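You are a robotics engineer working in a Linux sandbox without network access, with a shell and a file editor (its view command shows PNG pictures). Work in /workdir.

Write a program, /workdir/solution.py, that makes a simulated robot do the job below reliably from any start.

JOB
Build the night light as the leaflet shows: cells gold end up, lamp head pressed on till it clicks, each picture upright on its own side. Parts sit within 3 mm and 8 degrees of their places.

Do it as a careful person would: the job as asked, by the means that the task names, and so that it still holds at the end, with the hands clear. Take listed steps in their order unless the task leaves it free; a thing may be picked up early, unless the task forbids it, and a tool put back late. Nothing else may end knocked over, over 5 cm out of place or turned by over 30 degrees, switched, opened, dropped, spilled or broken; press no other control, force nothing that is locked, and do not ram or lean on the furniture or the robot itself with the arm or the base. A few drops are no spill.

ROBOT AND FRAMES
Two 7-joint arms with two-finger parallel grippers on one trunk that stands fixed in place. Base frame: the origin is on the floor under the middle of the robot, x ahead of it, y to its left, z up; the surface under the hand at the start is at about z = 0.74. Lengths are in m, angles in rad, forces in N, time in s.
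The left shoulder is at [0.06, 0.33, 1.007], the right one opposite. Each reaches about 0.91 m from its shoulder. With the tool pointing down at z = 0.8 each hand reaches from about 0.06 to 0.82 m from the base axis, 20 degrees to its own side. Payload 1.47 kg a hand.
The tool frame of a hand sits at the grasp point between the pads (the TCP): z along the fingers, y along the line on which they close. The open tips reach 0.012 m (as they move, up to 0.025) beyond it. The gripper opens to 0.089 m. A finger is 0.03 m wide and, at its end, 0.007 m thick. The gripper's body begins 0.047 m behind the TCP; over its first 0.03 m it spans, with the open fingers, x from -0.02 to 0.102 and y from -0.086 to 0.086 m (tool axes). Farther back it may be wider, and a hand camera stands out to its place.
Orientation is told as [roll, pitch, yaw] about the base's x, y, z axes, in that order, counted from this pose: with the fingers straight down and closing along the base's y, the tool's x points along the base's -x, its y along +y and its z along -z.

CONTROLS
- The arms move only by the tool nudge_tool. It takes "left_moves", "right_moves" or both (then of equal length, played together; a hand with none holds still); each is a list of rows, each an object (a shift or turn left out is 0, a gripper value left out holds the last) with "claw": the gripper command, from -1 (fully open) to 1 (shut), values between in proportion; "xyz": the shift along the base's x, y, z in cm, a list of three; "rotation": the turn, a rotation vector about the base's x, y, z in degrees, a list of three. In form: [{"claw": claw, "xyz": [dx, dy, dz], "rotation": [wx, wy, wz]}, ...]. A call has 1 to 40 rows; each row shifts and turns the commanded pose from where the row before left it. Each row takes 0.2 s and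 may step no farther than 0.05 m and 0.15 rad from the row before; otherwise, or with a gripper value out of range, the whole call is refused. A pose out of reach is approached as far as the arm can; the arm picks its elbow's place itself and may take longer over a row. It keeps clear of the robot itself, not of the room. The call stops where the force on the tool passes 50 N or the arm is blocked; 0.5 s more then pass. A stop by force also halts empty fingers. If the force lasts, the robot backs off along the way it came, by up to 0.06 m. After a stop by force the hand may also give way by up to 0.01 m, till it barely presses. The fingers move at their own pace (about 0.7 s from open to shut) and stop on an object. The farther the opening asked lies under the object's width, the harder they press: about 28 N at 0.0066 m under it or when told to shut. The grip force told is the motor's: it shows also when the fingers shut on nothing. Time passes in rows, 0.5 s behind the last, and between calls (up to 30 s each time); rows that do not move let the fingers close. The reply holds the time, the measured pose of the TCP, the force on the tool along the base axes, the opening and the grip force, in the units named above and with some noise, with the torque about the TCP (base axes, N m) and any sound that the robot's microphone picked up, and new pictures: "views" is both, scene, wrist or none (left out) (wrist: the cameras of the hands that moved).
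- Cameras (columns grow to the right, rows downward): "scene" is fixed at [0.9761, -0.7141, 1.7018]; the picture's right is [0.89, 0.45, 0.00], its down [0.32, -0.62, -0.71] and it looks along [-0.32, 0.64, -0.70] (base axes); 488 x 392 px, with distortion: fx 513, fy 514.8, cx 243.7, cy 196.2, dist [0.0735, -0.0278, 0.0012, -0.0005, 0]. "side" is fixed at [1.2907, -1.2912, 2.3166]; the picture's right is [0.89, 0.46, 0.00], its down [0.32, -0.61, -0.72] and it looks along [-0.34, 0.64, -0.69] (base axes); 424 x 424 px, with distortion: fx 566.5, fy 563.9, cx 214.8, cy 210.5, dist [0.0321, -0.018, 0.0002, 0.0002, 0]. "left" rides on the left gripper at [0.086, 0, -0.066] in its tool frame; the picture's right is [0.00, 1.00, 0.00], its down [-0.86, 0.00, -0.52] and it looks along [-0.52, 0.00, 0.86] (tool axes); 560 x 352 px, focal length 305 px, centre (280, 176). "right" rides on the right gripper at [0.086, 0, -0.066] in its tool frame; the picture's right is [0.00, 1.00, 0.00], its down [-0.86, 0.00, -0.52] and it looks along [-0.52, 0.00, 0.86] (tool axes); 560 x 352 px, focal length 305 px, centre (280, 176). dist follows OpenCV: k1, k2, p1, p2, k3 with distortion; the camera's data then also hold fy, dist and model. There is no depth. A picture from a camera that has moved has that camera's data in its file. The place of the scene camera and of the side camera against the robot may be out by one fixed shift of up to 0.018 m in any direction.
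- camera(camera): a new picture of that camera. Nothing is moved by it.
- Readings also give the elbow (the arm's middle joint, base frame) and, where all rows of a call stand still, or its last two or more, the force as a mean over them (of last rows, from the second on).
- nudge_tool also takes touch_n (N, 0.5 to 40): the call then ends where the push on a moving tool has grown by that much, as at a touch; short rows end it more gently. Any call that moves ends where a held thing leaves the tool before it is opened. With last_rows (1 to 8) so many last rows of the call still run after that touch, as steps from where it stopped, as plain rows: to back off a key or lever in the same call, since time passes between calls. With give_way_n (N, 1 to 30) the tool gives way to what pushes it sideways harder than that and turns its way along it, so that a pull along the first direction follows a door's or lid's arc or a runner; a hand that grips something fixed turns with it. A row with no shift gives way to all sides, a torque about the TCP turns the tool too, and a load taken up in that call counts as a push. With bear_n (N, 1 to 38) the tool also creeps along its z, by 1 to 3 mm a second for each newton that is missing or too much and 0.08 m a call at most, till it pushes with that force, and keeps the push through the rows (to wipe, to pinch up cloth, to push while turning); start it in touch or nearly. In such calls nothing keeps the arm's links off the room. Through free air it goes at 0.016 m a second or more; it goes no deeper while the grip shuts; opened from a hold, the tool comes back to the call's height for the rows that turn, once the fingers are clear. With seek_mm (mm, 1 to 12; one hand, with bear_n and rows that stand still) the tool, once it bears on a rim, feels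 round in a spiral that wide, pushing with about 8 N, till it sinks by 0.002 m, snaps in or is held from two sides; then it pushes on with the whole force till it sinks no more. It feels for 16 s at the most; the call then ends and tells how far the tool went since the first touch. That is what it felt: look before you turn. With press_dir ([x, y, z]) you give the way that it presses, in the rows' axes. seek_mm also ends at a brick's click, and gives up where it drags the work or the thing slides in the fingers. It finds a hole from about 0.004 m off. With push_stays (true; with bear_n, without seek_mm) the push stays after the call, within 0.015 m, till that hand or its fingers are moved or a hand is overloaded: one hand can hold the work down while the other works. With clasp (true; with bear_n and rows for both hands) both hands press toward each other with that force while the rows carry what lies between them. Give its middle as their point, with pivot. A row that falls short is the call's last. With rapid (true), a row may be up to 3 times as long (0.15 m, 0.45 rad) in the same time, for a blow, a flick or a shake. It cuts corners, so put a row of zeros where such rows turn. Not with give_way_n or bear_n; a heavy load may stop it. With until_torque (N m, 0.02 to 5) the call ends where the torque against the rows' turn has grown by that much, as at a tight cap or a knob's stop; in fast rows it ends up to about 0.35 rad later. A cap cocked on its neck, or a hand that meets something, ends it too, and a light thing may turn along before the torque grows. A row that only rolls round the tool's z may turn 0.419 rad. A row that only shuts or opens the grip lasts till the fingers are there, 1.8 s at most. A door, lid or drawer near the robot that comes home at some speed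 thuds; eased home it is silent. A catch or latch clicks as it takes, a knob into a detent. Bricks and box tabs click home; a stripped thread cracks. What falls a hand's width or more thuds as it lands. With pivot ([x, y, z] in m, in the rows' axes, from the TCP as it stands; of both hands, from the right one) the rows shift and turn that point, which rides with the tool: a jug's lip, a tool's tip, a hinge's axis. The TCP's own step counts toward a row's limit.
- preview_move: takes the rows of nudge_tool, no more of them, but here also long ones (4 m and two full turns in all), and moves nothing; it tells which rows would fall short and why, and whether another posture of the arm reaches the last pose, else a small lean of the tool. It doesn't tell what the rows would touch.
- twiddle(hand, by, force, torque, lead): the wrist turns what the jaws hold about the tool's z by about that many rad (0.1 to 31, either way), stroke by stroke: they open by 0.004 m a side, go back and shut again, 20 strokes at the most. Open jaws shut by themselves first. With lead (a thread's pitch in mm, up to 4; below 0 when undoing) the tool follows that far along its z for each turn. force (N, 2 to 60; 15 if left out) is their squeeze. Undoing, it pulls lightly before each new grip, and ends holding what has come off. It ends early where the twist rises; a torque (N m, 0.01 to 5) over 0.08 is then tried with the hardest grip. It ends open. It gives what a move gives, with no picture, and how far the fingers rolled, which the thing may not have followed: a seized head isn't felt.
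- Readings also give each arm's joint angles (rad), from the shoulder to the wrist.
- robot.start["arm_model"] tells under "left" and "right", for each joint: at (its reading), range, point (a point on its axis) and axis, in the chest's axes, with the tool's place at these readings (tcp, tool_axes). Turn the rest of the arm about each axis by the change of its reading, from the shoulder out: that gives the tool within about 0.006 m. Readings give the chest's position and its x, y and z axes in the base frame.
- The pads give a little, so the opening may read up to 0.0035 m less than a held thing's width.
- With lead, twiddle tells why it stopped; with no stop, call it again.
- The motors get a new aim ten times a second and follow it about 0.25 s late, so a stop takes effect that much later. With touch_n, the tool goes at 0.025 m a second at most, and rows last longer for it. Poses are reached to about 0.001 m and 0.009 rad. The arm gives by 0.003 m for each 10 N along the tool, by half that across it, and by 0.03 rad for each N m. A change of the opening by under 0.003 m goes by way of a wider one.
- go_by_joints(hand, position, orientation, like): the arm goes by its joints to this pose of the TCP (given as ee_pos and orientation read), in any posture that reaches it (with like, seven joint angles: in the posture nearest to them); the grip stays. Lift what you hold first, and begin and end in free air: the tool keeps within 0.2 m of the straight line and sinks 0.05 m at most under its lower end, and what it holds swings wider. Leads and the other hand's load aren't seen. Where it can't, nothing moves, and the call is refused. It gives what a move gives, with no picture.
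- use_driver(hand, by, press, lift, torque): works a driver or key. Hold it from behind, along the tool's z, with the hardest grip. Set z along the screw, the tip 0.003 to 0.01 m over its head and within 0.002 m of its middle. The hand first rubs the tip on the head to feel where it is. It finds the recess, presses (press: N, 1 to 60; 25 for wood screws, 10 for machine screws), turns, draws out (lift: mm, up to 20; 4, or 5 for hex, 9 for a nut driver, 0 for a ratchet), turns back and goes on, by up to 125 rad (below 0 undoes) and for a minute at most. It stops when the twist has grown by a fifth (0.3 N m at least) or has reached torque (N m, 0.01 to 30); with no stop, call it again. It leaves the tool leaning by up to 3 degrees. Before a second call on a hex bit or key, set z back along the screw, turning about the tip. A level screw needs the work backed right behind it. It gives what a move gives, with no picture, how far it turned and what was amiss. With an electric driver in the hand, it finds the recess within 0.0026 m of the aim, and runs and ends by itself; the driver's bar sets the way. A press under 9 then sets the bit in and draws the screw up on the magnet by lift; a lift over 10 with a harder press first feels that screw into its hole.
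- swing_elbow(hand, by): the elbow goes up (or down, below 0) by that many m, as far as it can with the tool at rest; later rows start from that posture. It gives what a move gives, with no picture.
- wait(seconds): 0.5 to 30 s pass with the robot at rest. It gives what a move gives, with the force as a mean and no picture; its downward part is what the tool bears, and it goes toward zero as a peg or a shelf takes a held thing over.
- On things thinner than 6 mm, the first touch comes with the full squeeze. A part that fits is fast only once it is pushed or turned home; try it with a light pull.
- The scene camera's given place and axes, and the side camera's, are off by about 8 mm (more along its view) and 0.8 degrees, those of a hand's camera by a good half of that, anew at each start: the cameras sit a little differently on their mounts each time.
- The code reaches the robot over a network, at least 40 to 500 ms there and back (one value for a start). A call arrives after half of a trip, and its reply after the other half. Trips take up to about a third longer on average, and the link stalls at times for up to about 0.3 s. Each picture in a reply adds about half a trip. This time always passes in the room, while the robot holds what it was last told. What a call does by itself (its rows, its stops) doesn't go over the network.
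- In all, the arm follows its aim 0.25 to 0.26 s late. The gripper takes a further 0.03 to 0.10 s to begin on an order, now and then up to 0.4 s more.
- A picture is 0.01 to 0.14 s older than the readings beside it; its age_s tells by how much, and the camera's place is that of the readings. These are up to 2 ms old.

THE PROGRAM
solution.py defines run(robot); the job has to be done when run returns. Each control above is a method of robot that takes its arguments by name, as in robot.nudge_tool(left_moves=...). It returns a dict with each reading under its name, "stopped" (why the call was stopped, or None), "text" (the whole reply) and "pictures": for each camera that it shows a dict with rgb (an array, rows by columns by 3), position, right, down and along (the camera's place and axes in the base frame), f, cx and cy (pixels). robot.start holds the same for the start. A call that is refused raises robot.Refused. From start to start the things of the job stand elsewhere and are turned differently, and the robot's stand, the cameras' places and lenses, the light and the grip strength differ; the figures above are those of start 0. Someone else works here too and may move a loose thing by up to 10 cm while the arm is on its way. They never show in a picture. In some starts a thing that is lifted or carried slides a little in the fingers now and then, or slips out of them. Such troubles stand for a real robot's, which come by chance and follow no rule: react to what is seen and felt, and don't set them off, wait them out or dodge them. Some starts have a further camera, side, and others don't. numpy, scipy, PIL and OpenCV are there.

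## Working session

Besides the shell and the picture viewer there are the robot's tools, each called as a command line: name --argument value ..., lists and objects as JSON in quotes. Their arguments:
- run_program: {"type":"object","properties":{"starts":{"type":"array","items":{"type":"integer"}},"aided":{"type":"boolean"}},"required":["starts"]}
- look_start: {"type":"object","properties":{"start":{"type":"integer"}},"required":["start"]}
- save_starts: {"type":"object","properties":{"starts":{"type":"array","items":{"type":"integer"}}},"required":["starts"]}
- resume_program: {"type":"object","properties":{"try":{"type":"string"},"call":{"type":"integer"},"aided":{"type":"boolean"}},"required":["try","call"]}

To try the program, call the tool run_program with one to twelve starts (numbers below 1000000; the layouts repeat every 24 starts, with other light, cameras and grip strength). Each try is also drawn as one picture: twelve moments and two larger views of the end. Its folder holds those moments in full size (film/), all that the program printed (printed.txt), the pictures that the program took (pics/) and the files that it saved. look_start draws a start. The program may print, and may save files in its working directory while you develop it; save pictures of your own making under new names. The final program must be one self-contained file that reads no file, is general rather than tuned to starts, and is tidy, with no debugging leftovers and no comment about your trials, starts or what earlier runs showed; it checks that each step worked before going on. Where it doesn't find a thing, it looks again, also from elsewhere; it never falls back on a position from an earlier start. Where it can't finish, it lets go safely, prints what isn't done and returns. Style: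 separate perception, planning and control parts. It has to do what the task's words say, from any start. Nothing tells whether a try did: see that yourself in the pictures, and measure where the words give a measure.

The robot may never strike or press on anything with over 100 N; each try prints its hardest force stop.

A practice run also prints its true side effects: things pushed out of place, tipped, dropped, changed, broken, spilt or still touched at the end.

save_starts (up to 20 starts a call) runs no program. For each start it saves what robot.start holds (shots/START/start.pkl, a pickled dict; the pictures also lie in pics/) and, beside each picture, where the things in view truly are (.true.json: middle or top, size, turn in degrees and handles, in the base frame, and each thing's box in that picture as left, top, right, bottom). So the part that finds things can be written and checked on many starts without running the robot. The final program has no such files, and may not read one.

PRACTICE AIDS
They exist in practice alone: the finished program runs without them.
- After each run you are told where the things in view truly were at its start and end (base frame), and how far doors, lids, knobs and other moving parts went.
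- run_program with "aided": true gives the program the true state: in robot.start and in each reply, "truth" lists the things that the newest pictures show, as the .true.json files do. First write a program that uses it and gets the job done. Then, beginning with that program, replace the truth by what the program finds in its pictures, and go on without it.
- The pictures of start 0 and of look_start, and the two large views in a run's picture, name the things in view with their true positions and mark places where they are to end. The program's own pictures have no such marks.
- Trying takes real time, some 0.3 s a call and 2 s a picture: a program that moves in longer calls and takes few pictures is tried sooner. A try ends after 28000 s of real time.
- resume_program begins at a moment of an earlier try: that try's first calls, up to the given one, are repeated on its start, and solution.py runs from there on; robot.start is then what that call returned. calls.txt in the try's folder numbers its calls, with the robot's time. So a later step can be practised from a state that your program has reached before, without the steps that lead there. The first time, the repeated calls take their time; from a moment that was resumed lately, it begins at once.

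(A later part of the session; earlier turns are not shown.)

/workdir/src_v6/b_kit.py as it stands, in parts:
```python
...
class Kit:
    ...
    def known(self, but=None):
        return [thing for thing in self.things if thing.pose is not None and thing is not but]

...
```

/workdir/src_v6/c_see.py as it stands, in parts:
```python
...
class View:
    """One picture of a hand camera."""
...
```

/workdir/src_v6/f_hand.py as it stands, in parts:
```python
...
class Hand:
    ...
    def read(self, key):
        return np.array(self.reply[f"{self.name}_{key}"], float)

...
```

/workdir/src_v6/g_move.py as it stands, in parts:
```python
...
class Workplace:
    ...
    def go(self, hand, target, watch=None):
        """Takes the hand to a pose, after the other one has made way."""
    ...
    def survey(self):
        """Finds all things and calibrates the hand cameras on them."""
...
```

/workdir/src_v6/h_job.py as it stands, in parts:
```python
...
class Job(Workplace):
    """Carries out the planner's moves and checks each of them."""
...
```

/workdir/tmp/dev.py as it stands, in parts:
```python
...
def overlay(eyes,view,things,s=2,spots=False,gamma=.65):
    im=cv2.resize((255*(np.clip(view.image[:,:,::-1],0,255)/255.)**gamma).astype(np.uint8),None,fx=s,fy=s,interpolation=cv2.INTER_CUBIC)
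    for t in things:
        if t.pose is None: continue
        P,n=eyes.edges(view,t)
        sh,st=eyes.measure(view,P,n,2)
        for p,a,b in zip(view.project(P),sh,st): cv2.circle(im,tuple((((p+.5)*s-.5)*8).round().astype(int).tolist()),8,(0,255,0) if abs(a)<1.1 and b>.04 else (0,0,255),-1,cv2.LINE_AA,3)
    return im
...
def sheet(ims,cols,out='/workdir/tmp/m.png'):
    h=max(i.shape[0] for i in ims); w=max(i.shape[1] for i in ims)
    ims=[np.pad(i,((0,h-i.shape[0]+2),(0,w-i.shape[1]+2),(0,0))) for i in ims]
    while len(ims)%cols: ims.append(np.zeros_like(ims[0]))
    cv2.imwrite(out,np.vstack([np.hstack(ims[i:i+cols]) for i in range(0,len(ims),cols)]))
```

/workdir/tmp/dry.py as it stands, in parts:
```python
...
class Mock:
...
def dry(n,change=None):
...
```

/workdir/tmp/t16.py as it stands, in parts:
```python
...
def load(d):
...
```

```bash
cd /workdir; grep -v "^      #" runs/022_start151/log.txt | head -50 | cut -c1-150; cat src/b_kit.py
```

```text
cwd /workdir/runs/022_start151
STEP call 0
search base 0.8053 [ 0.5421 -0.0043  0.74  ]
search post holder 0.7845 [0.6417 0.1866 0.74  ]
search panel holder 0.7479 [ 0.6193 -0.1571  0.74  ]
search top frame 0.8927 [0.4537 0.1935 0.74  ]
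search roof 0.8452 [ 0.4513 -0.1831  0.74  ]
search lamp 0.8911 [ 0.4012 -0.0584  0.74  ]
search leaflet 0.873 [0.8008 0.005  0.74  ]
tab (1.078 1.33 1.148 1.759)
colours [0.83 0.8  0.93 0.83]
grooves [ 1.06  0.3  -0.15 -0.15] 0
grooves [ 0.56  0.3  -0.15 -0.3 ] 0
grooves [ 1.2   1.07 -0.14 -0.15] 0
grooves [ 0.3   0.3  -0.45 -0.3 ] 0
camera left [ 2.52  0.87 -9.62  2.07 -1.99 -3.47 -0.   -0.   -0.66]
camera right [ 0.74  7.1  -5.36 -1.65 -0.36 -2.81  0.62  0.49  1.24]
found base [ 0.5395 -0.0078  0.74  ] -73.33 0.9317
found post holder [0.6349 0.1864 0.74  ] -101.5 0.8623
found panel holder [ 0.6184 -0.1627  0.74  ] -87.97 0.8709
found top frame [0.4486 0.1933 0.74  ] 7.143 0.9237
found roof [ 0.4519 -0.1909  0.74  ] -14.5 0.915
found lamp [ 0.3982 -0.0633  0.74  ] -0.2865 0.9126
found leaflet [0.7984 0.0026 0.74  ] -75.04 0.7621
STEP call 32
cost 0.3391
== cell left [  0. -12.   0.] 0.014 base [-0.0086  0.      0.02  ] [0. 0. 1.]
follow post holder [ 0.1574  0.4536 -0.    ] 0.07819 0.9433 560
follow post holder [ 0.0741 -0.2474  0.    ] -0.008771 0.9381 292
   shown 1 pick
gripped 0.0145 [ 7.52  0.19 51.26] [ 7.9   0.   52.03]
in hand [-0.0832  0.0899  0.5667] [-0.0126  0.0205  0.0012] (0.9576 55)
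   shown 2 held
follow base [ 0.2407 -0.0053  0.    ] -0.02935 0.9806 159
in hand [-0.0565  0.2803 -0.1011] [0.0427 0.0218 0.0004] (0.9343 53)
   shown 3 held
  aim [ 0.  0. 28.] [-0.48  0.45 27.03] [ 0.0025 -0.0498 -0.252 ]
  down [-1.055  -0.4057  0.2317] -0.2
in hand [ 0.0958 -0.0271 -0.0839] [ 0.0029  0.0015 -0.0003] (0.8729 36)
   shown 4 held
  seen [-0.9189  0.6561  0.4276]
follow base [-0.4966  0.3294  0.    ] 0.004394 0.8384 243
placed 1.049 0.9269 1
   shown 5 after
time 132.8 135.2
STEP call 57
cost 0.5889
== cell left [ 0. -0.  0.] 0.014 base [0.0086 0.     0.02  ] [0. 0. 1.]
follow post holder [-0.3108 -0.0965  0.    ] -0.06284 0.889 543
follow post holder [-0.0067  0.0316  0.    ] -0.109 0.905 396

# ----------------------------------------------------------------------------
# The kit: shapes (in mm, origin at the foot) and the places of its parts
# ----------------------------------------------------------------------------

TABLE = 0.74                # each hand's height error against it is measured
CORNERS = ((-1, -1), (1, -1), (1, 1), (-1, 1))
NO_SOLIDS = np.zeros(0, [("frame", float, (4, 4)), ("half", float, 3), ("round", bool)])


class Shape:
    """Solids that hide and obstruct, edges to fit, and coloured spots to search for."""

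    def __init__(self, period=2 * np.pi):
        self.period = period    # turn about z after which it looks the same; 0 if round
        self.solids, self.hulls, self.spots = NO_SOLIDS, [], []
        self.motif = np.zeros((0, 3))   # points of another colour, which tell one end from the other
        self.points, self.tangents = np.zeros((0, 3)), np.zeros((0, 3))

    def box(self, xs, ys, zs, slope=0.0, is_round=False):
        low, high = np.array([xs, ys, zs], float).T * MM
        frame = pose(rotation=turn(X * slope)) @ pose((low + high) / 2)
        self.solids = np.append(self.solids, np.array((frame, np.abs(high - low) / 2, is_round), NO_SOLIDS.dtype))

    def cylinder(self, radius, zs):
        self.box((-radius, radius), (-radius, radius), zs, is_round=True)

    def edge(self, points, tangents):
        self.points = np.vstack([self.points, np.asarray(points) * MM])
        self.tangents = np.vstack([self.tangents, unit(tangents)])

    def line(self, a, b, spacing=3.0):
        a, b = np.array(a, float), np.array(b, float)
        count = max(2, int(round(norm(b - a) / spacing)))
        self.edge(a + np.outer((np.arange(count) + 0.5) / count, b - a), np.tile(b - a, (count, 1)))

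    def rectangle(self, x, y, half_x, half_y, z, trim, spacing=3.0):
        for side in (-1, 1):
            self.line((x - half_x + trim, y + side * half_y, z), (x + half_x - trim, y + side * half_y, z), spacing)
            self.line((x + side * half_x, y - half_y + trim, z), (x + side * half_x, y + half_y - trim, z), spacing)

    def circle(self, x, y, radius, z, count):
        points = ring(radius, z, count)
        self.edge(points + (x, y, 0), np.cross(Z, points))

    def outline(self, points):
        """A convex piece that is known by its outline."""
        self.hulls.append(np.asarray(points, float) * MM)

    def turned(self, profile):
        self.outline(np.vstack([ring(radius, z, 48) for radius, z in profile]))

    def spot(self, colour, points):
        self.spots.append((colour, np.asarray(points, float).reshape(-1, 3) * MM))

    def at(self, T):
        return placed(self.solids, T)

    def middle(self):
        return (self.surface.min(0) + self.surface.max(0)) / 2

    def surface(self):
        points = []
        for frame, half, is_round in self.solids:
            spacing = 4 * MM if half.max() < 0.1 else 12 * MM
            cloud = grid(*[np.linspace(-1, 1, 2 * int(h / spacing) + 3) for h in half])
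            cloud = cloud[np.abs(cloud).max(1) == 1]
            if is_round:
                cloud[:, :2] = unit(cloud[:, :2]) * np.abs(cloud[:, :2]).max(1, keepdims=True)
            points.append(apply(frame, cloud * half))
        return np.vstack(points)


def placed(solids, T):
    solids = solids.copy()
    solids["frame"] = T @ solids["frame"]
    return solids


def on_table(shape, T):
    """The pose raised or lowered till the shape touches the table."""
    return shifted(T, Z * (TABLE - apply(T, shape.surface)[:, 2].min()))


def symmetries(shape):
    """The turns about z that leave a shape looking the same."""
    return np.array([upright(0, 0, 0, yaw) for yaw in np.arange(0, 6.28, shape.period or np.pi / 12)])


def ring(radius, z, count):
    angles = np.arange(count) * 2 * np.pi / count
    return np.c_[radius * np.cos(angles), radius * np.sin(angles), np.full(count, float(z))]


def grid(xs, ys, zs):
    return np.array(list(itertools.product(xs, ys, zs)), float)


def border(half_x, half_y, z, count=4):
    along = np.linspace(-1, 1, count)
    return np.unique(np.vstack([grid(along, (-1, 1), [1]), grid((-1, 1), along, [1])]), axis=0) * (half_x, half_y, z)


def base_shape():
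    s = Shape(np.pi / 2)
    s.box((-61, 61), (-61, 61), (0, 20))
    s.cylinder(23, (20, 30))
    s.cylinder(18.5, (30, 38))
    s.rectangle(0, 0, 61, 61, 20, 8, 4)
    for a, b in CORNERS:
        s.rectangle(47 * a, 47 * b, 5.8, 5.8, 20, 1.5, 2)
    for a in (-1, 1):
        s.circle(8.6 * a, 0, 7.5, 38, 20)
    s.spot("walnut", np.vstack([grid((-30, 0, 30), (-53, 53), [20]), grid((-53, 53), (-30, 0, 30), [20]),
                                border(35, 35, 20, 3)]))
    s.spot("black", ring(11, 38, 8))
    s.spot("table", border(75, 75, 8))
    return s


def tray_shape():
    s = Shape()
    s.box((-60, 60), (-80, 80), (0, 18))
    s.rectangle(0, 0, 60, 80, 18, 10, 4)
    s.spot("beech", np.vstack([border(52, 72, 18, 5), grid([0], (-55, -28, 0, 28, 55), [18])]))
    s.spot("table", border(74, 94, 8))
    return s


def rack_shape():
    s = Shape(np.pi)
    s.box((-55, 55), (-80, 80), (0, 30))
    s.rectangle(0, 0, 55, 80, 30, 10, 4)
    s.spot("beech", border(48, 73, 30, 5))
    s.spot("table", border(70, 95, 10))
    return s


def cell_shape():
    s = Shape(0)
    s.cylinder(7, (0, 48.5))
    s.turned([(6.6, 0), (7.1, 0.7), (7.1, 47.8), (6.7, 48.5)])
    s.turned([(2.5, 48.5), (2.5, 50)])
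    s.circle(0, 0, 7.1, 32.2, 20)
    s.circle(0, 0, 6.8, 48.5, 20)
    s.spot("gold", np.vstack([ring(4, 46, 3), grid([0], [0], (36, 40, 44))]))
    s.spot("black", grid([0], [0], (4, 12, 20, 27)))
    return s


def post_shape():
    """Origin at the shoulder over the tenon; the grooves face +x and +y."""
    s, half = Shape(), 8.8
    s.box((-9, 9), (-9, 9), (0, 110))
    s.box((-5, 5), (-5, 5), (-13, 0))
    s.cylinder(3.8, (110, 119))
    s.turned([(3.4, 110.3), (3.4, 116.8), (2, 119)])
    s.rectangle(0, 0, 5, 5, -12.5, 1, 1.3)
    for a, b in CORNERS:
        s.line((a * half, b * half, 2), (a * half, b * half, 108), 6)
    for order, side in itertools.product(([0, 1, 2], [1, 0, 2]), (-1, 1)):
        for ends, spacing in ((((half, 2.15, 8), (half, 2.15, 108)), 8), (((half, 3, 110), (half, 8, 110)), 1.5),
                              (((-half, 0, 110), (-half, 8, 110)), 1.5), (((half, 6, 0), (half, 8, 0)), 1),
                              (((-half, 6, 0), (-half, 8, 0)), 1)):
            s.line(*(np.array(ends) * (1, side, 1))[:, order], spacing)
    s.spot("walnut", np.vstack([border(6, 6, 107, 2), grid([0], [0], range(-6, 100, 17))]))
    s.spot("beech", (0, 0, 117))
    return s


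def panel_shape(colour, motif=()):
    s = Shape(np.pi)
    s.motif = np.array([(a * x, b * 1.5, z) for x, z in motif for a, b in CORNERS]).reshape(-1, 3) * MM
    s.box((-42, 42), (-1.5, 1.5), (0, 109))
    s.outline(grid((-42, 42), (-1.5, 1.5), (0, 109)))
    for x, z in itertools.product((-42, 42), (0, 109)):
        s.line((x, -1.1, z), (x, 1.1, z), 0.5)
    s.spot(colour, np.vstack([grid((-34, -17, 0, 17, 34), [0], (6, 95, 104)), grid((-36, 36), [0], (30, 55, 80))]))
    return s


def lamp_shape():
    s = Shape(0)
    s.cylinder(23, (0, 63))
    s.turned([(22.9, 0), (22.9, 50.4), (20, 58.1), (14, 62)])
    s.spot("milk", np.vstack([ring(13, 58, 8), [(0, 0, 60)], ring(10, 35, 4)]))
    s.spot("table", ring(38, 35, 12))
    return s


def frame_shape():
    s = Shape(np.pi / 2)
    for side in (-1, 1):
        s.box((-61, 61), (30 * side, 61 * side), (0, 11))
        s.box((30 * side, 61 * side), (-30, 30), (0, 11))
    s.rectangle(0, 0, 61, 61, 11, 8, 4)
    s.rectangle(0, 0, 30, 30, 11, 3, 3)
    for a, b in CORNERS:
        s.circle(47 * a, 47 * b, 4, 11, 10)
    s.spot("walnut", np.vstack([grid((-30, 0, 30), (-53, -38, 38, 53), [11]),
                                grid((-53, -38, 38, 53), (-30, 0, 30), [11])]))
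    s.spot("table", np.vstack([border(18, 18, 5, 3), border(73, 73, 5, 3)]))
    return s


def roof_shape():
    s = Shape(np.pi / 2)
    s.box((-42, 42), (-42, 42), (10, 14))
    s.box((-29, 29), (-29, 29), (0, 20))
    s.box((-17, 17), (-17, 17), (20, 28))
    s.cylinder(8.7, (28, 47))
    s.outline(np.vstack([grid((-42, 42), (-42, 42), (10.4, 13.1)), grid((-10, 10), (-10, 10), [30])]))
    s.turned([(8.7, 30.3), (8.7, 45), (7.2, 46.5)])
    s.rectangle(0, 0, 29, 29, 0, 4)
    s.motif = ring(4, 47, 6) * MM
    s.spot("red", np.vstack([border(36, 36, 16), border(25, 25, 22, 3)]))
    s.spot("gold", ring(2.5, 46, 3))
    s.spot("table", border(52, 52, 6))
    return s


def leaflet_shape():
    """Origin at the middle of its front edge."""
    s, slope = Shape(), np.radians(60)
    sheet = turn(X * slope).T
    s.box((-212, 212), (0, 307), (-12, 0), slope=slope)
    s.box((-212, 212), (120, 200), (0, 180))
    for a, b in (((-210, 0), (210, 0)), ((-210, 0), (-210, 305)), ((210, 0), (210, 305)), ((-210, 305), (210, 305))):
        s.line((*a, 0) @ sheet, (*b, 0) @ sheet, 12)
    for side in (-1, 1):
        s.line((102 + 34 * side, 20, 0) @ sheet, (102 + 34 * side, 80, 0) @ sheet, 5)
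        s.line((72, 50 + 34 * side, 0) @ sheet, (132, 50 + 34 * side, 0) @ sheet, 5)
    s.spot("print", np.vstack([grid((84, 120), (32, 50, 68), [0]), grid((-120, -103, -86), (45, 70), [0]),
                               grid((-175, -152, -130), [218], [0])]) @ sheet)
    s.spot("paper", np.vstack([grid((-185, -155, -50, 0, 50, 155, 185), (25, 70), [0]),
                               grid((-105, 0, 105), (130, 230), [0])]) @ sheet)
    return s


def seat(x, y, z, quarters=0):
    return upright(x * MM, y * MM, z * MM, quarters * np.pi / 2)


PANEL_COLOURS = {"star": "yellow", "cloud": "green", "moon": "blue", "cat": "pink"}
PANEL_MOTIFS = {"star": ((0, 72), (10, 68), (20, 28)), "cloud": ((8, 72), (20, 63)),
                "moon": ((0, 34), (4, 35)), "cat": ((22, 76), (2, 32))}

# Where the holders keep the parts.
TRAY_CELLS = [seat(x, -55, 6) for x in (-30, 30)]
TRAY_POSTS = [seat(-30, 0, 19), seat(30, 0, 19), seat(-30, 55, 19, -1), seat(30, 55, 19, 1)]
RACK_SLOTS = [seat(0, y, 6) for y in (-60, -20, 20, 60)]

# Where the leaflet puts them on the base, whose red tab points to -y.
BASE_TAB = grid((-6, 0, 6), [-63.3], [13]) * MM
CELL_PLACES = [seat(x, 0, 20) for x in (-8.6, 8.6)]
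LAMP_PLACE = seat(0, 0, 30)
POST_PLACES = [seat(47 * a, 47 * b, 20, k) for k, (a, b) in enumerate(CORNERS)]
PANEL_PLACES = {"star": seat(-47, 0, 20, 3), "cloud": seat(0, 47, 20, 2),
                "moon": seat(47, 0, 20, 1), "cat": seat(0, -47, 20, 0)}
FRAME_PLACE = seat(0, 0, 130)
ROOF_PLACE = seat(0, 0, 131)


class Thing:
    """A body in the room. With a parent it rides on that, at the pose local."""

    def __init__(self, name, shape, local=None, parent=None):
        self.name, self.shape = name, shape
        self.kind = name.split()[-1]
        self.parent, self.children, self.last_seen = None, [], None
        self.attach(parent, local)

    def attach(self, parent, local):
        if self.parent:
            self.parent.children.remove(self)
        self.parent, self.local = parent, rigid(local)
        if parent:
            parent.children.append(self)

    def lose(self):
        if self.pose is not None:
            self.last_seen = self.pose
        self.attach(None, None)

    @property
    def pose(self):
        if self.parent is None:
            return self.local
        return None if self.parent.pose is None else self.parent.pose @ self.local

    @pose.setter
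    def pose(self, T):
        self.local = rigid(T if self.parent is None else inverse(self.parent.pose) @ T)

    @property
    def middle(self):
        return apply(self.pose, self.shape.middle)

    @property
    def root(self):
        return self.parent.root if self.parent else self

    def family(self):
        """Itself and all that rides on it, each with its pose relative to it."""
        members = [(self, np.eye(4))]
        for child in self.children:
            members += [(thing, child.local @ T) for thing, T in child.family()]
        return members

    def solids(self):
        return self.shape.at(self.pose)

    def top(self):
        return max(apply(thing.pose, thing.shape.surface)[:, 2].max() for thing, _ in self.family())


def solids_of(things):
    return np.concatenate([NO_SOLIDS] + [thing.solids() for thing in things], dtype=NO_SOLIDS.dtype)


class Kit:
    """All things of the job. A pose of None means not found yet."""

    def __init__(self):
        self.base = Thing("base", base_shape())
        self.tray = Thing("post holder", tray_shape())
        self.rack = Thing("panel holder", rack_shape())
        self.lamp = Thing("lamp", lamp_shape())
        self.frame = Thing("top frame", frame_shape())
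        self.roof = Thing("roof", roof_shape())
        self.leaflet = Thing("leaflet", leaflet_shape())
        self.cells = [Thing("cell", cell_shape(), T, self.tray) for T in TRAY_CELLS]
        self.posts = [Thing("post", post_shape(), T, self.tray) for T in TRAY_POSTS]
        self.panels = {name: Thing(name + " panel", panel_shape("picture"), T, self.rack)
                       for name, T in zip(PANEL_COLOURS, RACK_SLOTS)}
        self.loose = [self.base, self.tray, self.rack, self.frame, self.roof, self.lamp, self.leaflet]
        self.parts = self.cells + [self.lamp] + self.posts + list(self.panels.values()) + [self.frame, self.roof]
        self.things = [self.base, self.tray, self.rack, self.leaflet] + self.parts
        self.area = None    # the outline of the piece of table that the things stand on

    def known(self, but=None):
        return [thing for thing in self.things if thing.pose is not None and thing is not but]

    def at_rest(self, but=None):
        """The known things that are in no hand."""
        return [thing for thing in self.known(but) if thing.root in self.things]

    def places_of(self, part):
        """The vacant places that suit a part, on the base and in its holder: each the holder and a pose on that."""
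        places = [(self.base, T) for step in self.steps() for other, T in zip(*step) if other.name == part.name]
        places += {"cell": [(self.tray, T) for T in TRAY_CELLS],
                   "post": [(self.tray, T @ seat(0, 0, 0, k)) for T in TRAY_POSTS for k in range(4)],
                   "panel": [(self.rack, T) for T in RACK_SLOTS]}.get(part.kind, [])
        feet = [other.pose[:3, 3] for other in self.known(but=part) if other.kind == part.kind]
        return [(holder, T) for holder, T in places
                if all(norm(foot - (holder.pose @ T)[:3, 3]) > 8 * MM for foot in feet)]

    def missing(self):
        """For each step that is not done, the parts that are not on the base."""
        steps = [[part for part in parts if part.parent is not self.base] for parts, _ in self.steps()]
        return [parts for parts in steps if parts]

    def steps(self):
        """The leaflet's steps, each with its parts and their places on the base."""
        panels, places = [self.panels[name] for name in PANEL_PLACES], list(PANEL_PLACES.values())
        return [(self.cells, CELL_PLACES), ([self.lamp], [LAMP_PLACE]), (self.posts, POST_PLACES),
                (panels[:2], places[:2]), (panels[2:], places[2:]),
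                ([self.frame], [FRAME_PLACE]), ([self.roof], [ROOF_PLACE])]


def finger_reach(gap):
    """How far the fingertips stand out beyond the TCP at this opening."""
    return np.interp(gap, (0, 0.02, 0.044, 0.067, 0.089), (0.025, 0.0248, 0.023, 0.0187, 0.012))


@functools.cache
def finger_shape(gap, opening=None):
    """The fingers in the tool frame; with an opening, the room that they take from gap up to that."""
    s, tip, inner, outer = Shape(), finger_reach(gap) / MM, gap / 2 / MM, (opening or gap) / 2 / MM
    for side in (-1, 1):
        s.box((-15.5, 15.5), (side * inner, side * (outer + 6.5)), (tip - 48, tip))
        s.box((-11, 11), (side * inner, side * (outer + 13)), (tip - 38, tip - 12))
        s.box((-14, 14), (side * inner, side * (outer + 21)), (tip - 56, tip - 37))
    return s


@functools.cache
def jaws_shape(gap):
    """The room between the fingers, in the tool frame."""
    s, tip = Shape(), finger_reach(gap) / MM
    s.box((-15.5, 15.5), (-gap / 2 / MM, gap / 2 / MM), (tip - 48, tip))
    return s


@functools.cache
def hand_shape(gap):
    """The hand without its fingers, in the tool frame."""
    s, link = Shape(), 52 + 34 * gap / 0.089
    s.box((-20, 29), (-50, 50), (-80, -44))
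    s.box((-31, 35), (-50, 50), (-147, -80))
    s.cylinder(42, (-290, -147))
    s.box((-8, 8), (-link, link), (-86, -32))
    s.box((69, 111), (-14, 14), (-98, -58))
    s.box((35, 80), (-6, 6), (-124, -88))
    s.box((-58, -31), (-26, 26), (-119, -76))
    return s
```

```bash
cd /workdir; cat src/c_see.py
```

```text
# ----------------------------------------------------------------------------
# Perception
# ----------------------------------------------------------------------------

CAMERA_MOUNT = pose((0.0863, 0, -0.066), np.array([[0, 1, 0], [-0.8557, 0, -0.5174], [-0.5174, 0, 0.8557]]).T)

# Mean and spread of log(G), log(R/G) and log(B/G), each against the table's.
COLOURS = {
    "table": [((-0.12, 0.005, -0.008), (0.26, 0.025, 0.025))],
    "paper": [((-0.08, 0.07, -0.07), (0.2, 0.035, 0.03))],
    "milk": [((0.25, 0.1, -0.1), (0.2, 0.04, 0.04))],
    "walnut": [((-0.8, 0.34, -0.235), (0.24, 0.06, 0.06))],
    "beech": [((-0.27, 0.26, -0.295), (0.27, 0.04, 0.05))],
    "black": [((-1.6, 0.08, -0.01), (0.65, 0.09, 0.07))],
    "red": [((-0.95, 0.82, -0.12), (0.3, 0.15, 0.08)), ((-0.35, 0.48, -0.02), (0.3, 0.14, 0.06))],
    "print": [((-1.35, 0.65, -0.17), (0.35, 0.25, 0.1))],
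    "gold": [((-0.15, 0.28, -0.8), (0.42, 0.07, 0.22)), ((-0.6, 0.35, -1.25), (0.4, 0.07, 0.25))],
    "yellow": [((-0.05, 0.19, -0.6), (0.35, 0.04, 0.1))],
    "green": [((-0.25, -0.25, -0.21), (0.4, 0.06, 0.05))],
    "blue": [((-0.65, -0.17, 0.38), (0.35, 0.08, 0.08))],
    "pink": [((-0.17, 0.32, -0.01), (0.35, 0.06, 0.06))],
}
COLOURS["picture"] = [model for colour in PANEL_COLOURS.values() for model in COLOURS[colour]]

FOUND = 0.55        # the confidence that a search has to reach
MADE_OUT = 0.66     # the same for a part that may lie in any way
IN_PLACE = 0.62     # the support that a thing has where it is thought to be


class Camera:
    """What is learnt about a hand camera: how it sits on its mount, and how its arm's readings are off."""

    def __init__(self):
        self.error = np.zeros(9)    # shift and turn on the mount, shift in the room
        self.calibrated = False

    @property
    def offset(self):
        return self.error[6:]


class View:
    """One picture of a hand camera."""

    def __init__(self, picture, camera, gap, load=()):
        axes = np.c_[picture["right"], picture["down"], picture["along"]]
        self.stated = pose(picture["position"], Rotation.from_matrix(axes).as_matrix())
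        self.camera, self.finger_shape = camera, finger_shape(gap)
        self.load = {part: part.shape.at(part.local) for part in load}
        self.focal = picture["f"]
        self.centre = np.array([picture["cx"], picture["cy"]]) - 0.5
        self.image = cv2.GaussianBlur(picture["rgb"].astype(np.float32), (0, 0), 0.6)
        self.size = np.array(self.image.shape[1::-1])
        self.tints, self.level = self.against_table()
        self.cache = {}

    def against_table(self):
        """Colours as logarithms relative to the table, which is the commonest pale grey."""
        log = np.log(cv2.GaussianBlur(self.image, (0, 0), 0.8) + 4)
        tints = np.dstack([log[..., 1], log[..., 0] - log[..., 1], log[..., 2] - log[..., 1]])
        few = tints[::3, ::3].reshape(-1, 3)
        pale = few[(np.abs(few[:, 1]) < 0.17) & (np.abs(few[:, 2]) < 0.17)]
        if len(pale) < 100:
            pale = few
        pale = pale[pale[:, 0] > np.percentile(pale[:, 0], 90) - 0.55]
        grey = np.median(pale, axis=0)
        for _ in range(4):
            cooler = pale[:, 1] - pale[:, 2] < grey[1] - grey[2] + 0.03
            grey = np.median(pale[cooler], axis=0)
        return tints - grey.astype(np.float32), float(np.exp(grey[0]))

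    @property
    def pose(self):
        error = self.camera.error
        return shifted(self.stated @ pose(error[:3], turn(error[3:6])), error[6:])

    @property
    def tool(self):
        return shifted(self.stated @ inverse(CAMERA_MOUNT), self.camera.offset)

    def project(self, points):
        local = apply(inverse(self.pose), points)
        return local[..., :2] / np.maximum(local[..., 2:], 0.01) * self.focal + self.centre

    def inside(self, pixels, margin=3):
        return np.all((pixels > margin) & (pixels < self.size - 1 - margin), axis=-1)

    def fingers(self, but=None):
        """The solids of the fingers and of what they held."""
        held = [solids for part, solids in self.load.items() if part is not but]
        return placed(np.concatenate([self.finger_shape.solids] + held), self.tool)

    def covered(self, solids, grow=2 * MM):
        """For each pixel, 1 if it shows one of the solids."""
        mask = np.zeros(self.size[::-1], np.float32)
        for frame, half, is_round in solids:
            corners = grid(*[(-1, 1)] * 3) if not is_round else np.vstack([ring(1, z, 12) for z in (-1, 1)])
            pixels = self.project(apply(frame, corners * (half + grow)))
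            cv2.fillConvexPoly(mask, cv2.convexHull(np.int32(np.clip(pixels, -4000, 4000))), 1)
        return mask

    def clear(self):
        return 1 - self.covered(self.fingers())

    def distances(self, colour):
        return np.array([(((self.tints - np.float32(mean)) / np.float32(spread)) ** 2).sum(-1)
                         for mean, spread in COLOURS[colour]])

    def likeness(self, colour):
        """For each pixel, from 0 to 1, how well it suits the colour."""
        if colour not in self.cache:
            self.cache[colour] = 1 / (1 + (self.distances(colour).min(0) / 8) ** 2)
        return self.cache[colour]

    def chances(self):
        """For each colour and pixel, the chance that it has this colour and not another one."""
        densities = {}
        for colour in set(COLOURS) - {"picture"}:
            volumes = np.float32([np.prod(spread) for _, spread in COLOURS[colour]])[:, None, None]
            densities[colour] = ((1 + self.distances(colour) / 8) ** -5.5 / np.sqrt(volumes)).max(0)
        total = sum(densities.values()) + 0.04
        return {colour: np.float16(density / total) for colour, density in densities.items()}

    def slopes(self, blur):
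        """The structure tensor of the colour image, with gradients relative to the table's brightness."""
        if blur not in self.cache:
            image = cv2.GaussianBlur(self.image, (0, 0), blur) * (max(blur, 1.0) / self.level)
            gx, gy = (cv2.Sobel(image, cv2.CV_32F, *order, scale=1 / 8) for order in ((1, 0), (0, 1)))
            self.cache[blur] = np.dstack([(gx * gx).sum(-1), (gx * gy).sum(-1), (gy * gy).sum(-1)])
        return self.cache[blur]


def lookup(image, pixels, method=cv2.INTER_LINEAR):
    flat = np.float32(pixels).reshape(-1, 2)
    padded = np.resize(flat, (-(-max(len(flat), 1) // 1024), 1024, 2))
    values = cv2.remap(image, padded, None, method)
    return values.reshape(-1, *image.shape[2:])[:len(flat)].reshape(*pixels.shape[:-1], *image.shape[2:])


def hidden(points, eye, solids, grow):
    """Which points a solid, grown by that much, hides from the eye."""
    if not len(points) or not len(solids):
        return np.zeros(len(points), bool)
    middle = points.mean(0)
    sight, away = middle - eye, solids["frame"][:, :3, 3] - eye
    aside = norm(away - np.outer(np.clip(away @ sight / (sight @ sight), 0, 1), sight))
    solids = solids[aside < norm(solids["half"]) + norm(points - middle).max() + 2 * abs(grow)]
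    R, centre, size = solids["frame"][:, :3, :3], solids["frame"][:, None, :3, 3], solids["half"][:, None] + grow
    start, ray = (points - centre) @ R, (eye - points) @ R
    ray[np.abs(ray) < 1e-9] = 1e-9
    first, second = (-size - start) / ray, (size - start) / ray
    enter, leave = np.minimum(first, second).max(-1), np.maximum(first, second).min(-1)
    start, ray, is_round = start[..., :2], ray[..., :2], solids["round"][:, None]
    a, b = (ray ** 2).sum(-1), (start * ray).sum(-1)
    root = np.sqrt(np.maximum(b * b - a * ((start ** 2).sum(-1) - size[..., 0] ** 2), 0))
    enter = np.where(is_round, np.maximum(enter, (-b - root) / a), enter)
    leave = np.where(is_round, np.minimum(leave, (-b + root) / a), leave)
    return ((leave > np.maximum(enter, 0)) & (enter < 1)).any(0)


def within(points, solids, depth=0.0):
    """Which points lie more than that deep inside a solid."""
    inside = np.zeros(points.shape[:-1], bool)
    for frame, half, is_round in solids:
        near = np.all(np.abs(points - np.float32(frame[:3, 3])) < np.abs(frame[:3, :3]) @ half, axis=-1)
        local, half = apply(inverse(frame), points[near]), half - depth
        inside[near] |= np.all(np.abs(local) < half, axis=-1) & (~is_round | (norm(local[:, :2]) < half[0]))
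    return inside


def open_spots(thing):
    """By colour, the spots of a thing and of what rides on it that can be seen from above."""
    spots, family = {}, thing.family()
    for member, T in family:
        others = np.concatenate([NO_SOLIDS] + [other.shape.at(P) for other, P in family if other is not member])
        for colour, points in member.shape.spots:
            if member is thing or colour != "table":
                points = apply(T, points)
                for point in points[~hidden(points, Z, others, 0)]:
                    spots.setdefault(colour, []).append(point)
    return spots


def outline_samples(view, corners):
    """Points and directions along the outline of a convex piece as the view sees it."""
    pixels = view.project(corners)
    order = cv2.convexHull(np.float32(pixels), returnPoints=False)[:, 0]
    order = np.r_[order, order[0]]
    way = np.r_[0, np.cumsum(norm(np.diff(pixels[order], axis=0)))]
    count = int(np.clip(way[-1] / 4, 10, 200))
    at = (np.arange(count) + 0.5) * way[-1] / count
    side = np.searchsorted(way, at) - 1
    a, b = corners[order[side]], corners[order[side + 1]]
    share = (at - way[side]) / (way[side + 1] - way[side])
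    near, far = (np.maximum(apply(inverse(view.pose), p)[:, 2], 0.01) for p in (a, b))
    share = share * near / (share * near + (1 - share) * far)
    return a + share[:, None] * (b - a), unit(b - a)


class Eyes:
    """Finds and measures the kit's things in views."""

    def __init__(self, kit):
        self.kit = kit

    # What should be visible

    def in_sight(self, view, thing, points, own=True):
        """Which of the thing's points are in the picture and not hidden."""
        eye = view.pose[:3, 3]
        seen = view.inside(view.project(points))
        others = solids_of(self.kit.known(but=thing))
        ahead = points + unit(eye - points) * 2 * MM
        for solids, grow, start in ((view.fingers(but=thing), 1.5 * MM, points), (others, 0.4 * MM, ahead),
                                    (thing.solids() if own else NO_SOLIDS, -0.4 * MM, points)):
            seen[seen] = ~hidden(start[seen], eye, solids, grow)
        return seen

    def edges(self, view, thing, family=True):
        """Visible edge points of a thing and the edges' normals in the picture."""
        points, tangents = [np.zeros((0, 3))], [np.zeros((0, 3))]
        for member in [m for m, _ in thing.family()] if family else [thing]:
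            T, shape = member.pose, member.shape
            groups = [(apply(T, shape.points), shape.tangents @ T[:3, :3].T, True)]
            groups += [(*outline_samples(view, apply(T, hull)), False) for hull in shape.hulls]
            for p, t, own in groups:
                seen = self.in_sight(view, member, p, own)
                points.append(p[seen])
                tangents.append(t[seen])
        points, tangents = np.vstack(points), np.vstack(tangents)
        along = unit(view.project(points + tangents * 1e-4) - view.project(points))
        return points, np.c_[along[:, 1], -along[:, 0]]

    # What the pictures show there

    @staticmethod
    def measure(view, points, normals, reach):
        """For each edge point, how many pixels along its normal the picture's edge lies, and how strong that is."""
        steps = np.arange(-np.ceil(reach) - 1, np.ceil(reach) + 1.01, 0.5)
        line = view.project(points)[:, None] + normals[:, None] * steps[:, None]
        along = np.c_[-normals[:, 1], normals[:, 0]][:, None]
        profile = sum(lookup(view.image, line + k * along, cv2.INTER_CUBIC) for k in (-1, 0, 1)) / 3
        slope = norm(profile[:, 2:] - profile[:, :-2]) / view.level
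        before, here, after = slope[:, :-2], slope[:, 1:-1], slope[:, 2:]
        steps = steps[2:-2]
        merit = np.where((here >= before) & (here > after), np.sqrt(here) * np.exp(-0.5 * (steps / reach) ** 2), 0)
        pick = np.arange(len(points)), merit.argmax(1)
        fine = 0.25 * (before[pick] - after[pick]) / np.minimum(before[pick] - 2 * here[pick] + after[pick], -1e-6)
        return steps[pick[1]] + np.clip(fine, -0.3, 0.3), np.where(merit[pick] > 0, here[pick], 0)

    def support(self, views, thing, slack=None):
        """The share of the visible edge that the pictures confirm, and the number of points."""
        good = count = 0
        for view in views:
            points, normals = self.edges(view, thing)
            shift, strength = self.measure(view, points, normals, 2)
            close = np.abs(shift) < (slack or (1.1 if view.camera.calibrated else 2.5))
            good += np.sum(close * np.clip(strength / 0.05 - 0.4, 0, 1))
            count += len(points)
        return good / max(count, 1), count

    def colour_match(self, views, thing, colour=None):
        """For each spot of the thing that is in sight, how well it has its colour (or the one given)."""
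        values = []
        for view, (own_colour, points) in itertools.product(views, thing.shape.spots):
            if own_colour != "table":
                points = apply(thing.pose, points)
                points = points[self.in_sight(view, thing, points, own=False)]
                values += list(lookup(view.likeness(colour or own_colour), view.project(points)))
        return values

    def plainness(self, views, thing):
        """How much of the thing's main colour the views show where its motif should be."""
        motif, values = apply(thing.pose, thing.shape.motif), []
        for view in views:
            pixels = view.project(motif[self.in_sight(view, thing, motif)])
            values += list(lookup(view.likeness(thing.shape.spots[0][0]), pixels))
        return np.mean(values or 0)

    # Fitting

    def scan(self, views, thing, frame, spans, blur, caution=0.001):
        """Moves the thing to the best of a grid of shifts and turns, given in that frame.

        caution: how many edge points each millimetre or degree of change has to gain.
        """
        trials = np.array(list(itertools.product(*spans)), float)
        turns = Rotation.from_rotvec(trials[:, 3:]).as_matrix().astype(np.float32)
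        score = np.zeros(len(trials))
        for view in views:
            points, normals = self.edges(view, thing)
            thin = slice(None, None, len(points) // 250 + 1)
            local, (nx, ny) = np.float32(apply(inverse(frame), points[thin])), np.float32(normals[thin].T)
            moved = local @ turns.transpose(0, 2, 1) + np.float32(trials[:, None, :3])
            xx, xy, yy = np.moveaxis(lookup(view.slopes(blur), view.project(apply(frame, moved))), -1, 0)
< truncated lines 299-422 >
... 0.005, 0.005, 0.02), 0.05)
        swinging = ([np.arange(-6, 6.1) * MM, stay, slides[::2], stay, np.arange(-0.2, 0.21, 0.0125), stay],
                    (0.001, 0.0005, 0.001, 0.02, 0.02, 0.01), 0.12)
        for spans, spread, handicap in (sliding, rolling, swinging) if part.kind == "roof" else (sliding, swinging):
            part.pose = before
            self.scan([view], part, frame, spans, 0.8, 0.35)
            self.fit([view], {part: (part.pose, frame, np.array(spread))}, reaches=(3, 2, 1.5))
            support = self.support([view], part)[0]
            if support - handicap > best[0]:
                best = support, part.pose
            if support > 0.8:
                break
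        support, part.pose = best
        return support

    def height_in_place(self, views, part):
        """How far a part stands above its place, and the support for that."""
        seated = part.pose
        self.scan(views, part, seated, [[0], [0], np.arange(0, 36) * MM, [0], [0], [0]], 0.8, 0.35)
        spread = np.array([0.0005, 0.0005, 0.0005, 0.01, 0.01, 0.01 if part.shape.period else 0])
        self.fit(views, {part: (part.pose, part.pose, spread)})
        return (part.pose - seated)[2, 3], self.support(views, part)[0]

    def confidence(self, views, thing):
        """From 0 to 1, how surely the views show the thing where it is thought to be; None if they can't tell."""
        edge, count = self.support(views, thing)
        own, *riders = [self.colour_match(views, member) for member, _ in thing.family()]
        groups = own, sum(riders, [])
        if count < 20 or max(map(len, groups)) < 3:
            return None
        colour = np.average([np.mean(group or 0) for group in groups], weights=[len(group) ** 0.5 for group in groups])
        return float(np.sqrt(edge * colour))

    # Searching

    def candidates(self, views, thing, centre, radius, count=4):
        """Upright poses near centre at which the colours suit the thing, best first."""
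        cell, pad = 4 * MM, 66 if thing is self.kit.leaflet else 34
        size = 2 * int(radius / cell) + 1
        steps = (np.arange(size + 2 * pad) - pad - size // 2) * cell
        ground = grid(centre[0] + steps, centre[1] + steps, [0]).reshape(len(steps), len(steps), 3)
        spots, layers = open_spots(thing), {}

        def layer(colour, height):
            if (colour, height) not in layers:
                total, weight = 0.15, 0.5
                for view in views:
                    pixels = view.project(ground + Z * (TABLE + height * 2 * cell))
                    clear = lookup(view.clear, pixels)
                    total, weight = total + clear * lookup(view.likeness(colour), pixels), weight + clear
                layers[colour, height] = total / weight
            return layers[colour, height]

        period = max(thing.shape.period, 0.01)
        heading, span = (0, period) if thing.pose is None else (yaw_of(thing.pose), min(period, np.pi))
        yaws = heading + np.arange(-span / 2, span / 2, np.radians(7.5))
        scores = np.ones((len(yaws), size, size), np.float32)
        shares = {colour: np.sqrt(len(points)) for colour, points in spots.items()}
        for k, yaw in enumerate(yaws):
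            for colour, points in spots.items():
                cells = np.round(apply(upright(0, 0, 0, yaw), points) / (cell, cell, 2 * cell)).astype(int)
                total = sum(layer(colour, h)[i:i + size, j:j + size] for i, j, h in cells + (pad, pad, 0))
                scores[k] *= (total / len(cells)) ** (shares[colour] / sum(shares.values()))
        found = []
        for _ in range(count):
            k, i, j = np.unravel_index(np.argmax(scores), scores.shape)
            found.append(upright(*ground[pad + i, pad + j, :2], TABLE, yaws[k]))
            alike = np.abs(wrap(yaws - yaws[k], period)) < 0.3
            scores[alike, max(i - 3, 0):i + 4, max(j - 3, 0):j + 4] = 0
        return found

    def search(self, views, thing, centre, radius):
        """Looks for a thing on the table. Leaves it at the best pose and returns the confidence in that."""
        results = []
        believed = [] if thing.pose is None else [thing.pose]
        for candidate in believed + self.candidates(views, thing, centre, radius):
            thing.pose = candidate
            self.locate(views, thing, reach=9 * MM, turned=0.12)
            results.append((self.confidence(views, thing) or 0.0, thing.pose))
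            if results[-1][0] > 0.8:
                break
        confidence, thing.pose = max(results, key=lambda result: result[0])
        return confidence

    # Searching for a part that has fallen

    def evidence(self, views, colour, cover, voxels):
        """For each voxel, from 0 to 1, how well the views agree that something unknown of that colour is there.

        cover: the colour of what may hide it.
        """
        known = self.kit.known()
        alike = [thing for thing in known if thing is self.kit.leaflet or colour in dict(thing.shape.spots)]
        total, weight = 0.3 * np.log(0.1), 0.3
        for view in views:
            likeness = np.maximum(0.75 * view.chances[colour] + 0.25 * view.likeness(colour), 0.5 * view.chances[cover])
            likeness *= 1 - 0.55 * view.covered(solids_of(alike))
            telling = view.clear * np.maximum(1 - 0.7 * view.covered(solids_of(known)), likeness)
            pixels = view.project(voxels)
            total, weight = total + lookup(telling * np.log(likeness + 0.04), pixels), weight + lookup(telling, pixels)
        return np.exp(total / weight)

    def guesses(self, views, part, centre, radius, count=8):
        """Poses of any kind at which the colours suit the part, best first."""
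        cell, random = 4 * MM, np.random.default_rng(0)
        corner = np.r_[centre[:2] - radius, TABLE - 2 * MM]
        size = np.array([2 * radius / cell, 2 * radius / cell, 48], int)
        voxels = np.float32(corner + cell * np.moveaxis(np.indices(size), 0, -1))
        vacant = ~within(voxels, solids_of(self.kit.known())) & (voxels[..., 2] > TABLE)
        spots = [(self.evidence(views, colour, part.shape.spots[0][0], voxels) * vacant, points - part.shape.middle)
                 for colour, points in part.shape.spots if colour != "table"]
        rests = np.float32(0.6 + 0.4 * np.exp(-(distance_transform_edt(vacant) / 5) ** 2))
        feet = (part.shape.surface - part.shape.middle)[np.argmax(grid(*[(-1, 1)] * 3) @ part.shape.surface.T, axis=1)]

        def score(positions, turns):
            matrices = np.float32(turns.as_matrix().transpose(0, 2, 1))
            origins = np.float32((positions - corner) / cell + 0.5)

            def at(field, points):
                cells = np.int16(np.float32(points / cell) @ matrices + origins[:, None])
                return field[tuple(np.moveaxis(np.clip(cells, 0, size - 1), -1, 0))]

            total = at(rests, feet).max(1)
            for evidence, points in spots:
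                total *= (at(evidence, points).mean(1) + 0.02) ** (len(points) / sum(len(other) for _, other in spots))
            return total

        evidence, points = spots[0]
        chance = np.float64(evidence.ravel()) ** 4
        turns = Rotation.from_quat(random.normal(size=(150000, 4)))
        positions = random.choice(voxels.reshape(-1, 3), len(turns), p=chance / chance.sum())
        positions = positions - turns.apply(random.choice(points, len(turns)))
        best = np.argsort(-score(positions, turns))[:400]
        positions, turns = positions[best], turns[best]
        for scale in np.geomspace(1, 0.15, 12):
            jitter = random.normal(size=(len(best), 40, 6)) * scale * (np.arange(40) > 0)[:, None]
            positions = (positions[:, None] + 6 * MM * jitter[..., :3]).reshape(-1, 3)
            turns = turns[np.repeat(np.arange(len(best)), 40)]
            turns = Rotation.from_rotvec(0.15 * jitter[..., 3:].reshape(-1, 3)) * turns
            scores = score(positions, turns).reshape(-1, 40)
            keep = scores.argmax(1) + 40 * np.arange(len(best))
            positions, turns = positions[keep], turns[keep]
        found = []
        for k in np.argsort(-scores.max(1)):
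            T = pose(positions[k], turns[k].as_matrix())
            if all(norm((T - other)[:3, 3]) > 20 * MM or abs(T[:3, 2] @ other[:3, 2]) < 0.9 for other in found):
                found.append(T)
                log("guess", T[:3, 3], T[:3, 2], scores[k].max())
                if len(found) == count:
                    break
        return [T @ pose(-part.shape.middle) for T in found]

    def snug(self, views, part, rough=False):
        """Fits a part that may lie in any way. Returns the confidence in the result."""
        spin = float(part.shape.period > 0)
        coarse, fine = (6 * MM, 0.1, 1.6), (2 * MM, 0.03, 0.8)
        for shift, angle, blur in [coarse, fine] if rough else [fine]:
            shifts, angles = np.linspace(-shift, shift, 7), np.linspace(-angle, angle, 5)
            spins = np.unique(angles[::2] * spin)
            for spans in ([shifts] * 3 + [[0]] * 3, [shifts[1::2]] * 3 + [angles, angles, spins]):
                self.scan(views, part, pose(part.middle, part.pose[:3, :3]), spans, blur)
        spread = np.array([0.003, 0.003, 0.003, 0.05, 0.05, 0.2 * spin])
        self.fit(views, {part: (part.pose, pose(part.middle, part.pose[:3, :3]), spread)})
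        surface = apply(part.pose, part.shape.surface)
        buried = within(surface, solids_of(self.kit.known(but=part)), 1.2 * MM).mean() > 0.35
        return 0.0 if buried or surface[:, 2].min() < TABLE - 4 * MM else self.confidence(views, part) or 0.0

    def make_out(self, views, part):
        """Fits a part from a near pose, trying it either way round. Returns the confidence in the result."""
        start, results = part.pose, []
        for flip, roll in itertools.product((0, np.pi), (0, 0.52, 1.05) if part.kind == "post" else [0]):
            part.pose = start @ about(part.shape.middle, Y * flip) @ upright(0, 0, 0, roll)
            confidence = self.snug(views, part, rough=True)
            if part.kind == "post":
                self.find_grooves(views, part)
                confidence = self.snug(views, part)
            merit = confidence - 0.3 * self.plainness(views, part) + 0.3 * part.pose[2, 2] * (part.kind == "frame")
            results.append((merit, confidence, part.pose))
        log("made out", [round(r[0], 2) for r in results])
        _, confidence, part.pose = max(results, key=lambda result: result[0])
        return confidence

    def search_fallen(self, views, part, centre, radius):
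        """Poses at which a part that may lie in any way seems to be, best first."""
        results, likely = [], []
        for guess in [part.last_seen] + [holder.pose @ T for holder, T in self.kit.places_of(part)]:
            part.pose = guess
            if (self.confidence(views, part) or 0) > FOUND:
                likely.append(guess)
        part.attach(None, None)
        for guess in likely[:2] + self.guesses(views, part, centre, radius):
            part.pose = x_upwards(guess) if part.kind == "post" else guess
            confidence = self.snug(views, part, rough=True)
            results.append((self.make_out(views, part) if confidence > 0.42 else confidence, part.pose))
            log("fallen", part.middle, part.pose[:3, 2], confidence, results[-1][0])
            if results[-1][0] > 0.76:
                break
        part.attach(None, None)
        return [T for confidence, T in sorted(results, key=lambda result: -result[0]) if confidence > 0.5]

    def settle(self, part):
        """Puts a part's model exactly into the place, or flat on the table, where it nearly is."""
        if not part.shape.period:
            part.pose = x_upwards(part.pose)
        options = [(holder, T) for holder, place in self.kit.places_of(part) for T in place @ symmetries(part.shape)]
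        options.append((None, on_table(part.shape, levelled(part.pose, part.shape.middle))))
        points = part.shape.surface * ((1, 1, 1) if part.shape.period else (0, 0, 1))
        for holder, local in options:
            apart = apply(holder.pose @ local if holder else local, points) - apply(part.pose, points)
            if norm(apart).max() < 3 * MM:
                part.attach(holder, local)
                return

    # Telling like things apart

    def find_tab(self, views):
        """Turns the base's model so that its red tab is where the pictures show it."""
        base, scores = self.kit.base, []
        poses = base.pose @ symmetries(base.shape)
        for T in poses:
            base.pose = T
            points = apply(base.pose, BASE_TAB)
            red = np.concatenate([lookup(view.likeness("red"), view.project(points[self.in_sight(view, base, points)]))
                                  for view in views])
            scores.append(red.sum() / (len(red) + 1) + self.support(views, base)[0])
        log("tab", scores)
        base.pose = poses[np.argmax(scores)]

    def sort_panels(self, views):
        """Names the panels by their colours."""
        panels = list(self.kit.panels.values())
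        match = np.array([[np.mean(self.colour_match(views, panel, colour) or 0) for panel in panels]
                          for colour in PANEL_COLOURS.values()])
        order = max(itertools.permutations(range(4)), key=lambda order: match[range(4), order].sum())
        log("colours", match[range(4), order])
        for (name, colour), k in zip(PANEL_COLOURS.items(), order):
            self.kit.panels[name] = panels[k]
            panels[k].name, panels[k].shape = name + " panel", panel_shape(colour, PANEL_MOTIFS[name])

    def stripe(self, view, post, quarters):
        """Above 0 if the view shows a groove's dark stripe down one face of a post, below 0 if it shows none."""
        points = apply(post.pose @ seat(0, 0, 0, quarters), grid([9], (-5.5, -1, 0, 1, 5.5), range(10, 101, 6)) * MM)
        pixels = view.project(points).reshape(5, -1, 2)
        across, along = pixels[4] - pixels[0], unit(np.gradient(pixels[2], axis=0))
        width = np.abs(across[:, 0] * along[:, 1] - across[:, 1] * along[:, 0])
        seen = self.in_sight(view, post, points).reshape(5, -1).all(0) & (width > 4)
        light = np.log(lookup(view.image, pixels).sum(-1) + 12)[:, seen]
        darkness = np.minimum(light[0], light[4]) - light[1:4].min(0)
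        return np.clip(np.median(darkness) - 0.18, -0.15, 0.3) if seen.sum() > 3 else 0.0

    def find_grooves(self, views, post, presumed=0.05):
        """Turns a post's model so that its grooves are where the pictures show them. Says whether it had to."""
        faces = np.array([sum(self.stripe(view, post, quarters) for view in views) for quarters in range(4)])
        quarters = np.argmax(faces + np.roll(faces, -1) + (presumed, 0, 0, 0))
        log("grooves", faces, quarters)
        post.pose = post.pose @ seat(0, 0, 0, quarters)
        return quarters > 0
```

```bash
cd /workdir; cat > tmp/resurvey.py <<'EOF'
"""replays the survey of a clean run on the pictures that it saved"""
import sys,json,glob
sys.argv,ARGS=sys.argv[:1],sys.argv[1:]
exec(open('/workdir/tmp/dry.py').read().split("def dry(")[0])
def log(*a):
    if a[0] not in ('follow',): print(*a)
def pic(f):
    d=json.load(open(f[:-4]+'.json')); d={k:np.array(v) if isinstance(v,list) else v for k,v in d.items()}; d['rgb']=cv2.imread(f)[:,:,::-1].copy(); return d
def resurvey(run,n):
    rb=Mock(n); job=rb.job=Job(rb)
    files=[f for f in sorted(glob.glob(f'/workdir/runs/{run}/pics/*.png')) if '/000_' not in f]; views=[]
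    def look_from(hand,target):
        f=files.pop(0); assert hand.name in f,(f,hand.name)
        job.go(hand,target)
        views.append(View(pic(f),hand.camera,.0888)); return views[-1]
    job.look_from=look_from
    job.survey(); return job,views,files
if __name__=='__main__':
    job,views,files=resurvey(ARGS[0],int(ARGS[1])); print(files)
    sheet([overlay(job.eyes,v,job.kit.known(),1) for v in views],3)
EOF
python3 tmp/resurvey.py 020_start151 151
```

```text
search base 0.8167306562799076 [ 0.542 -0.004  0.74 ]
search post holder 0.7653402530639346 [0.635 0.187 0.74 ]
search panel holder 0.7355816022027312 [ 0.619 -0.157  0.74 ]
search top frame 0.9090042403365481 [0.453 0.194 0.74 ]
search roof 0.8508638173052842 [ 0.451 -0.183  0.74 ]
search lamp 0.8639615051736919 [ 0.4   -0.059  0.74 ]
search leaflet 0.5786762494787818 [0.835 0.035 0.74 ]
tab [np.float32(1.1276128), np.float32(1.3857065), np.float32(1.1919806), np.float32(1.7997355)]
colours [0.836 0.79  0.894 0.82 ]
grooves [ 0.6   0.3  -0.15 -0.15] 0
grooves [ 0.    0.   -0.15  0.  ] 0
grooves [ 0.9    0.514 -0.15  -0.15 ] 0
grooves [0. 0. 0. 0.] 0
camera left [ 2.076  0.19  -8.423  1.04  -0.895 -4.39  -0.    -0.     0.394]
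camera right [ 0.84   6.537 -4.319 -2.948 -0.5   -3.913  0.882  0.638  2.112]
found base [ 0.54  -0.008  0.74 ] -73.23376956941408 0.953460068211433
found post holder [0.635 0.186 0.74 ] -101.35389120213539 0.8506654440730435
found panel holder [ 0.619 -0.163  0.74 ] -87.87885018325187 0.9032897914216692
found top frame [0.448 0.193 0.74 ] 7.169717425540773 0.9281352146382597
found roof [ 0.452 -0.191  0.74 ] -14.289388024808439 0.9467315611934763
found lamp [ 0.398 -0.064  0.74 ] -0.2864788975629892 0.8987443310400473
found leaflet [0.829 0.03  0.74 ] 116.5504001004449 0.37954418564034287
['/workdir/runs/020_start151/pics/048_right.png', '/workdir/runs/020_start151/pics/052_right.png', '/workdir/runs/020_start151/pics/063_right.png', '/workdir/runs/020_start151/pics/069_right.png', '/workdir/runs/020_start151/pics/074_right.png', '/workdir/runs/020_start151/pics/080_right.png', '/workdir/runs/020_start151/pics/082_right.png', '/workdir/runs/020_start151/pics/086_right.png']
```

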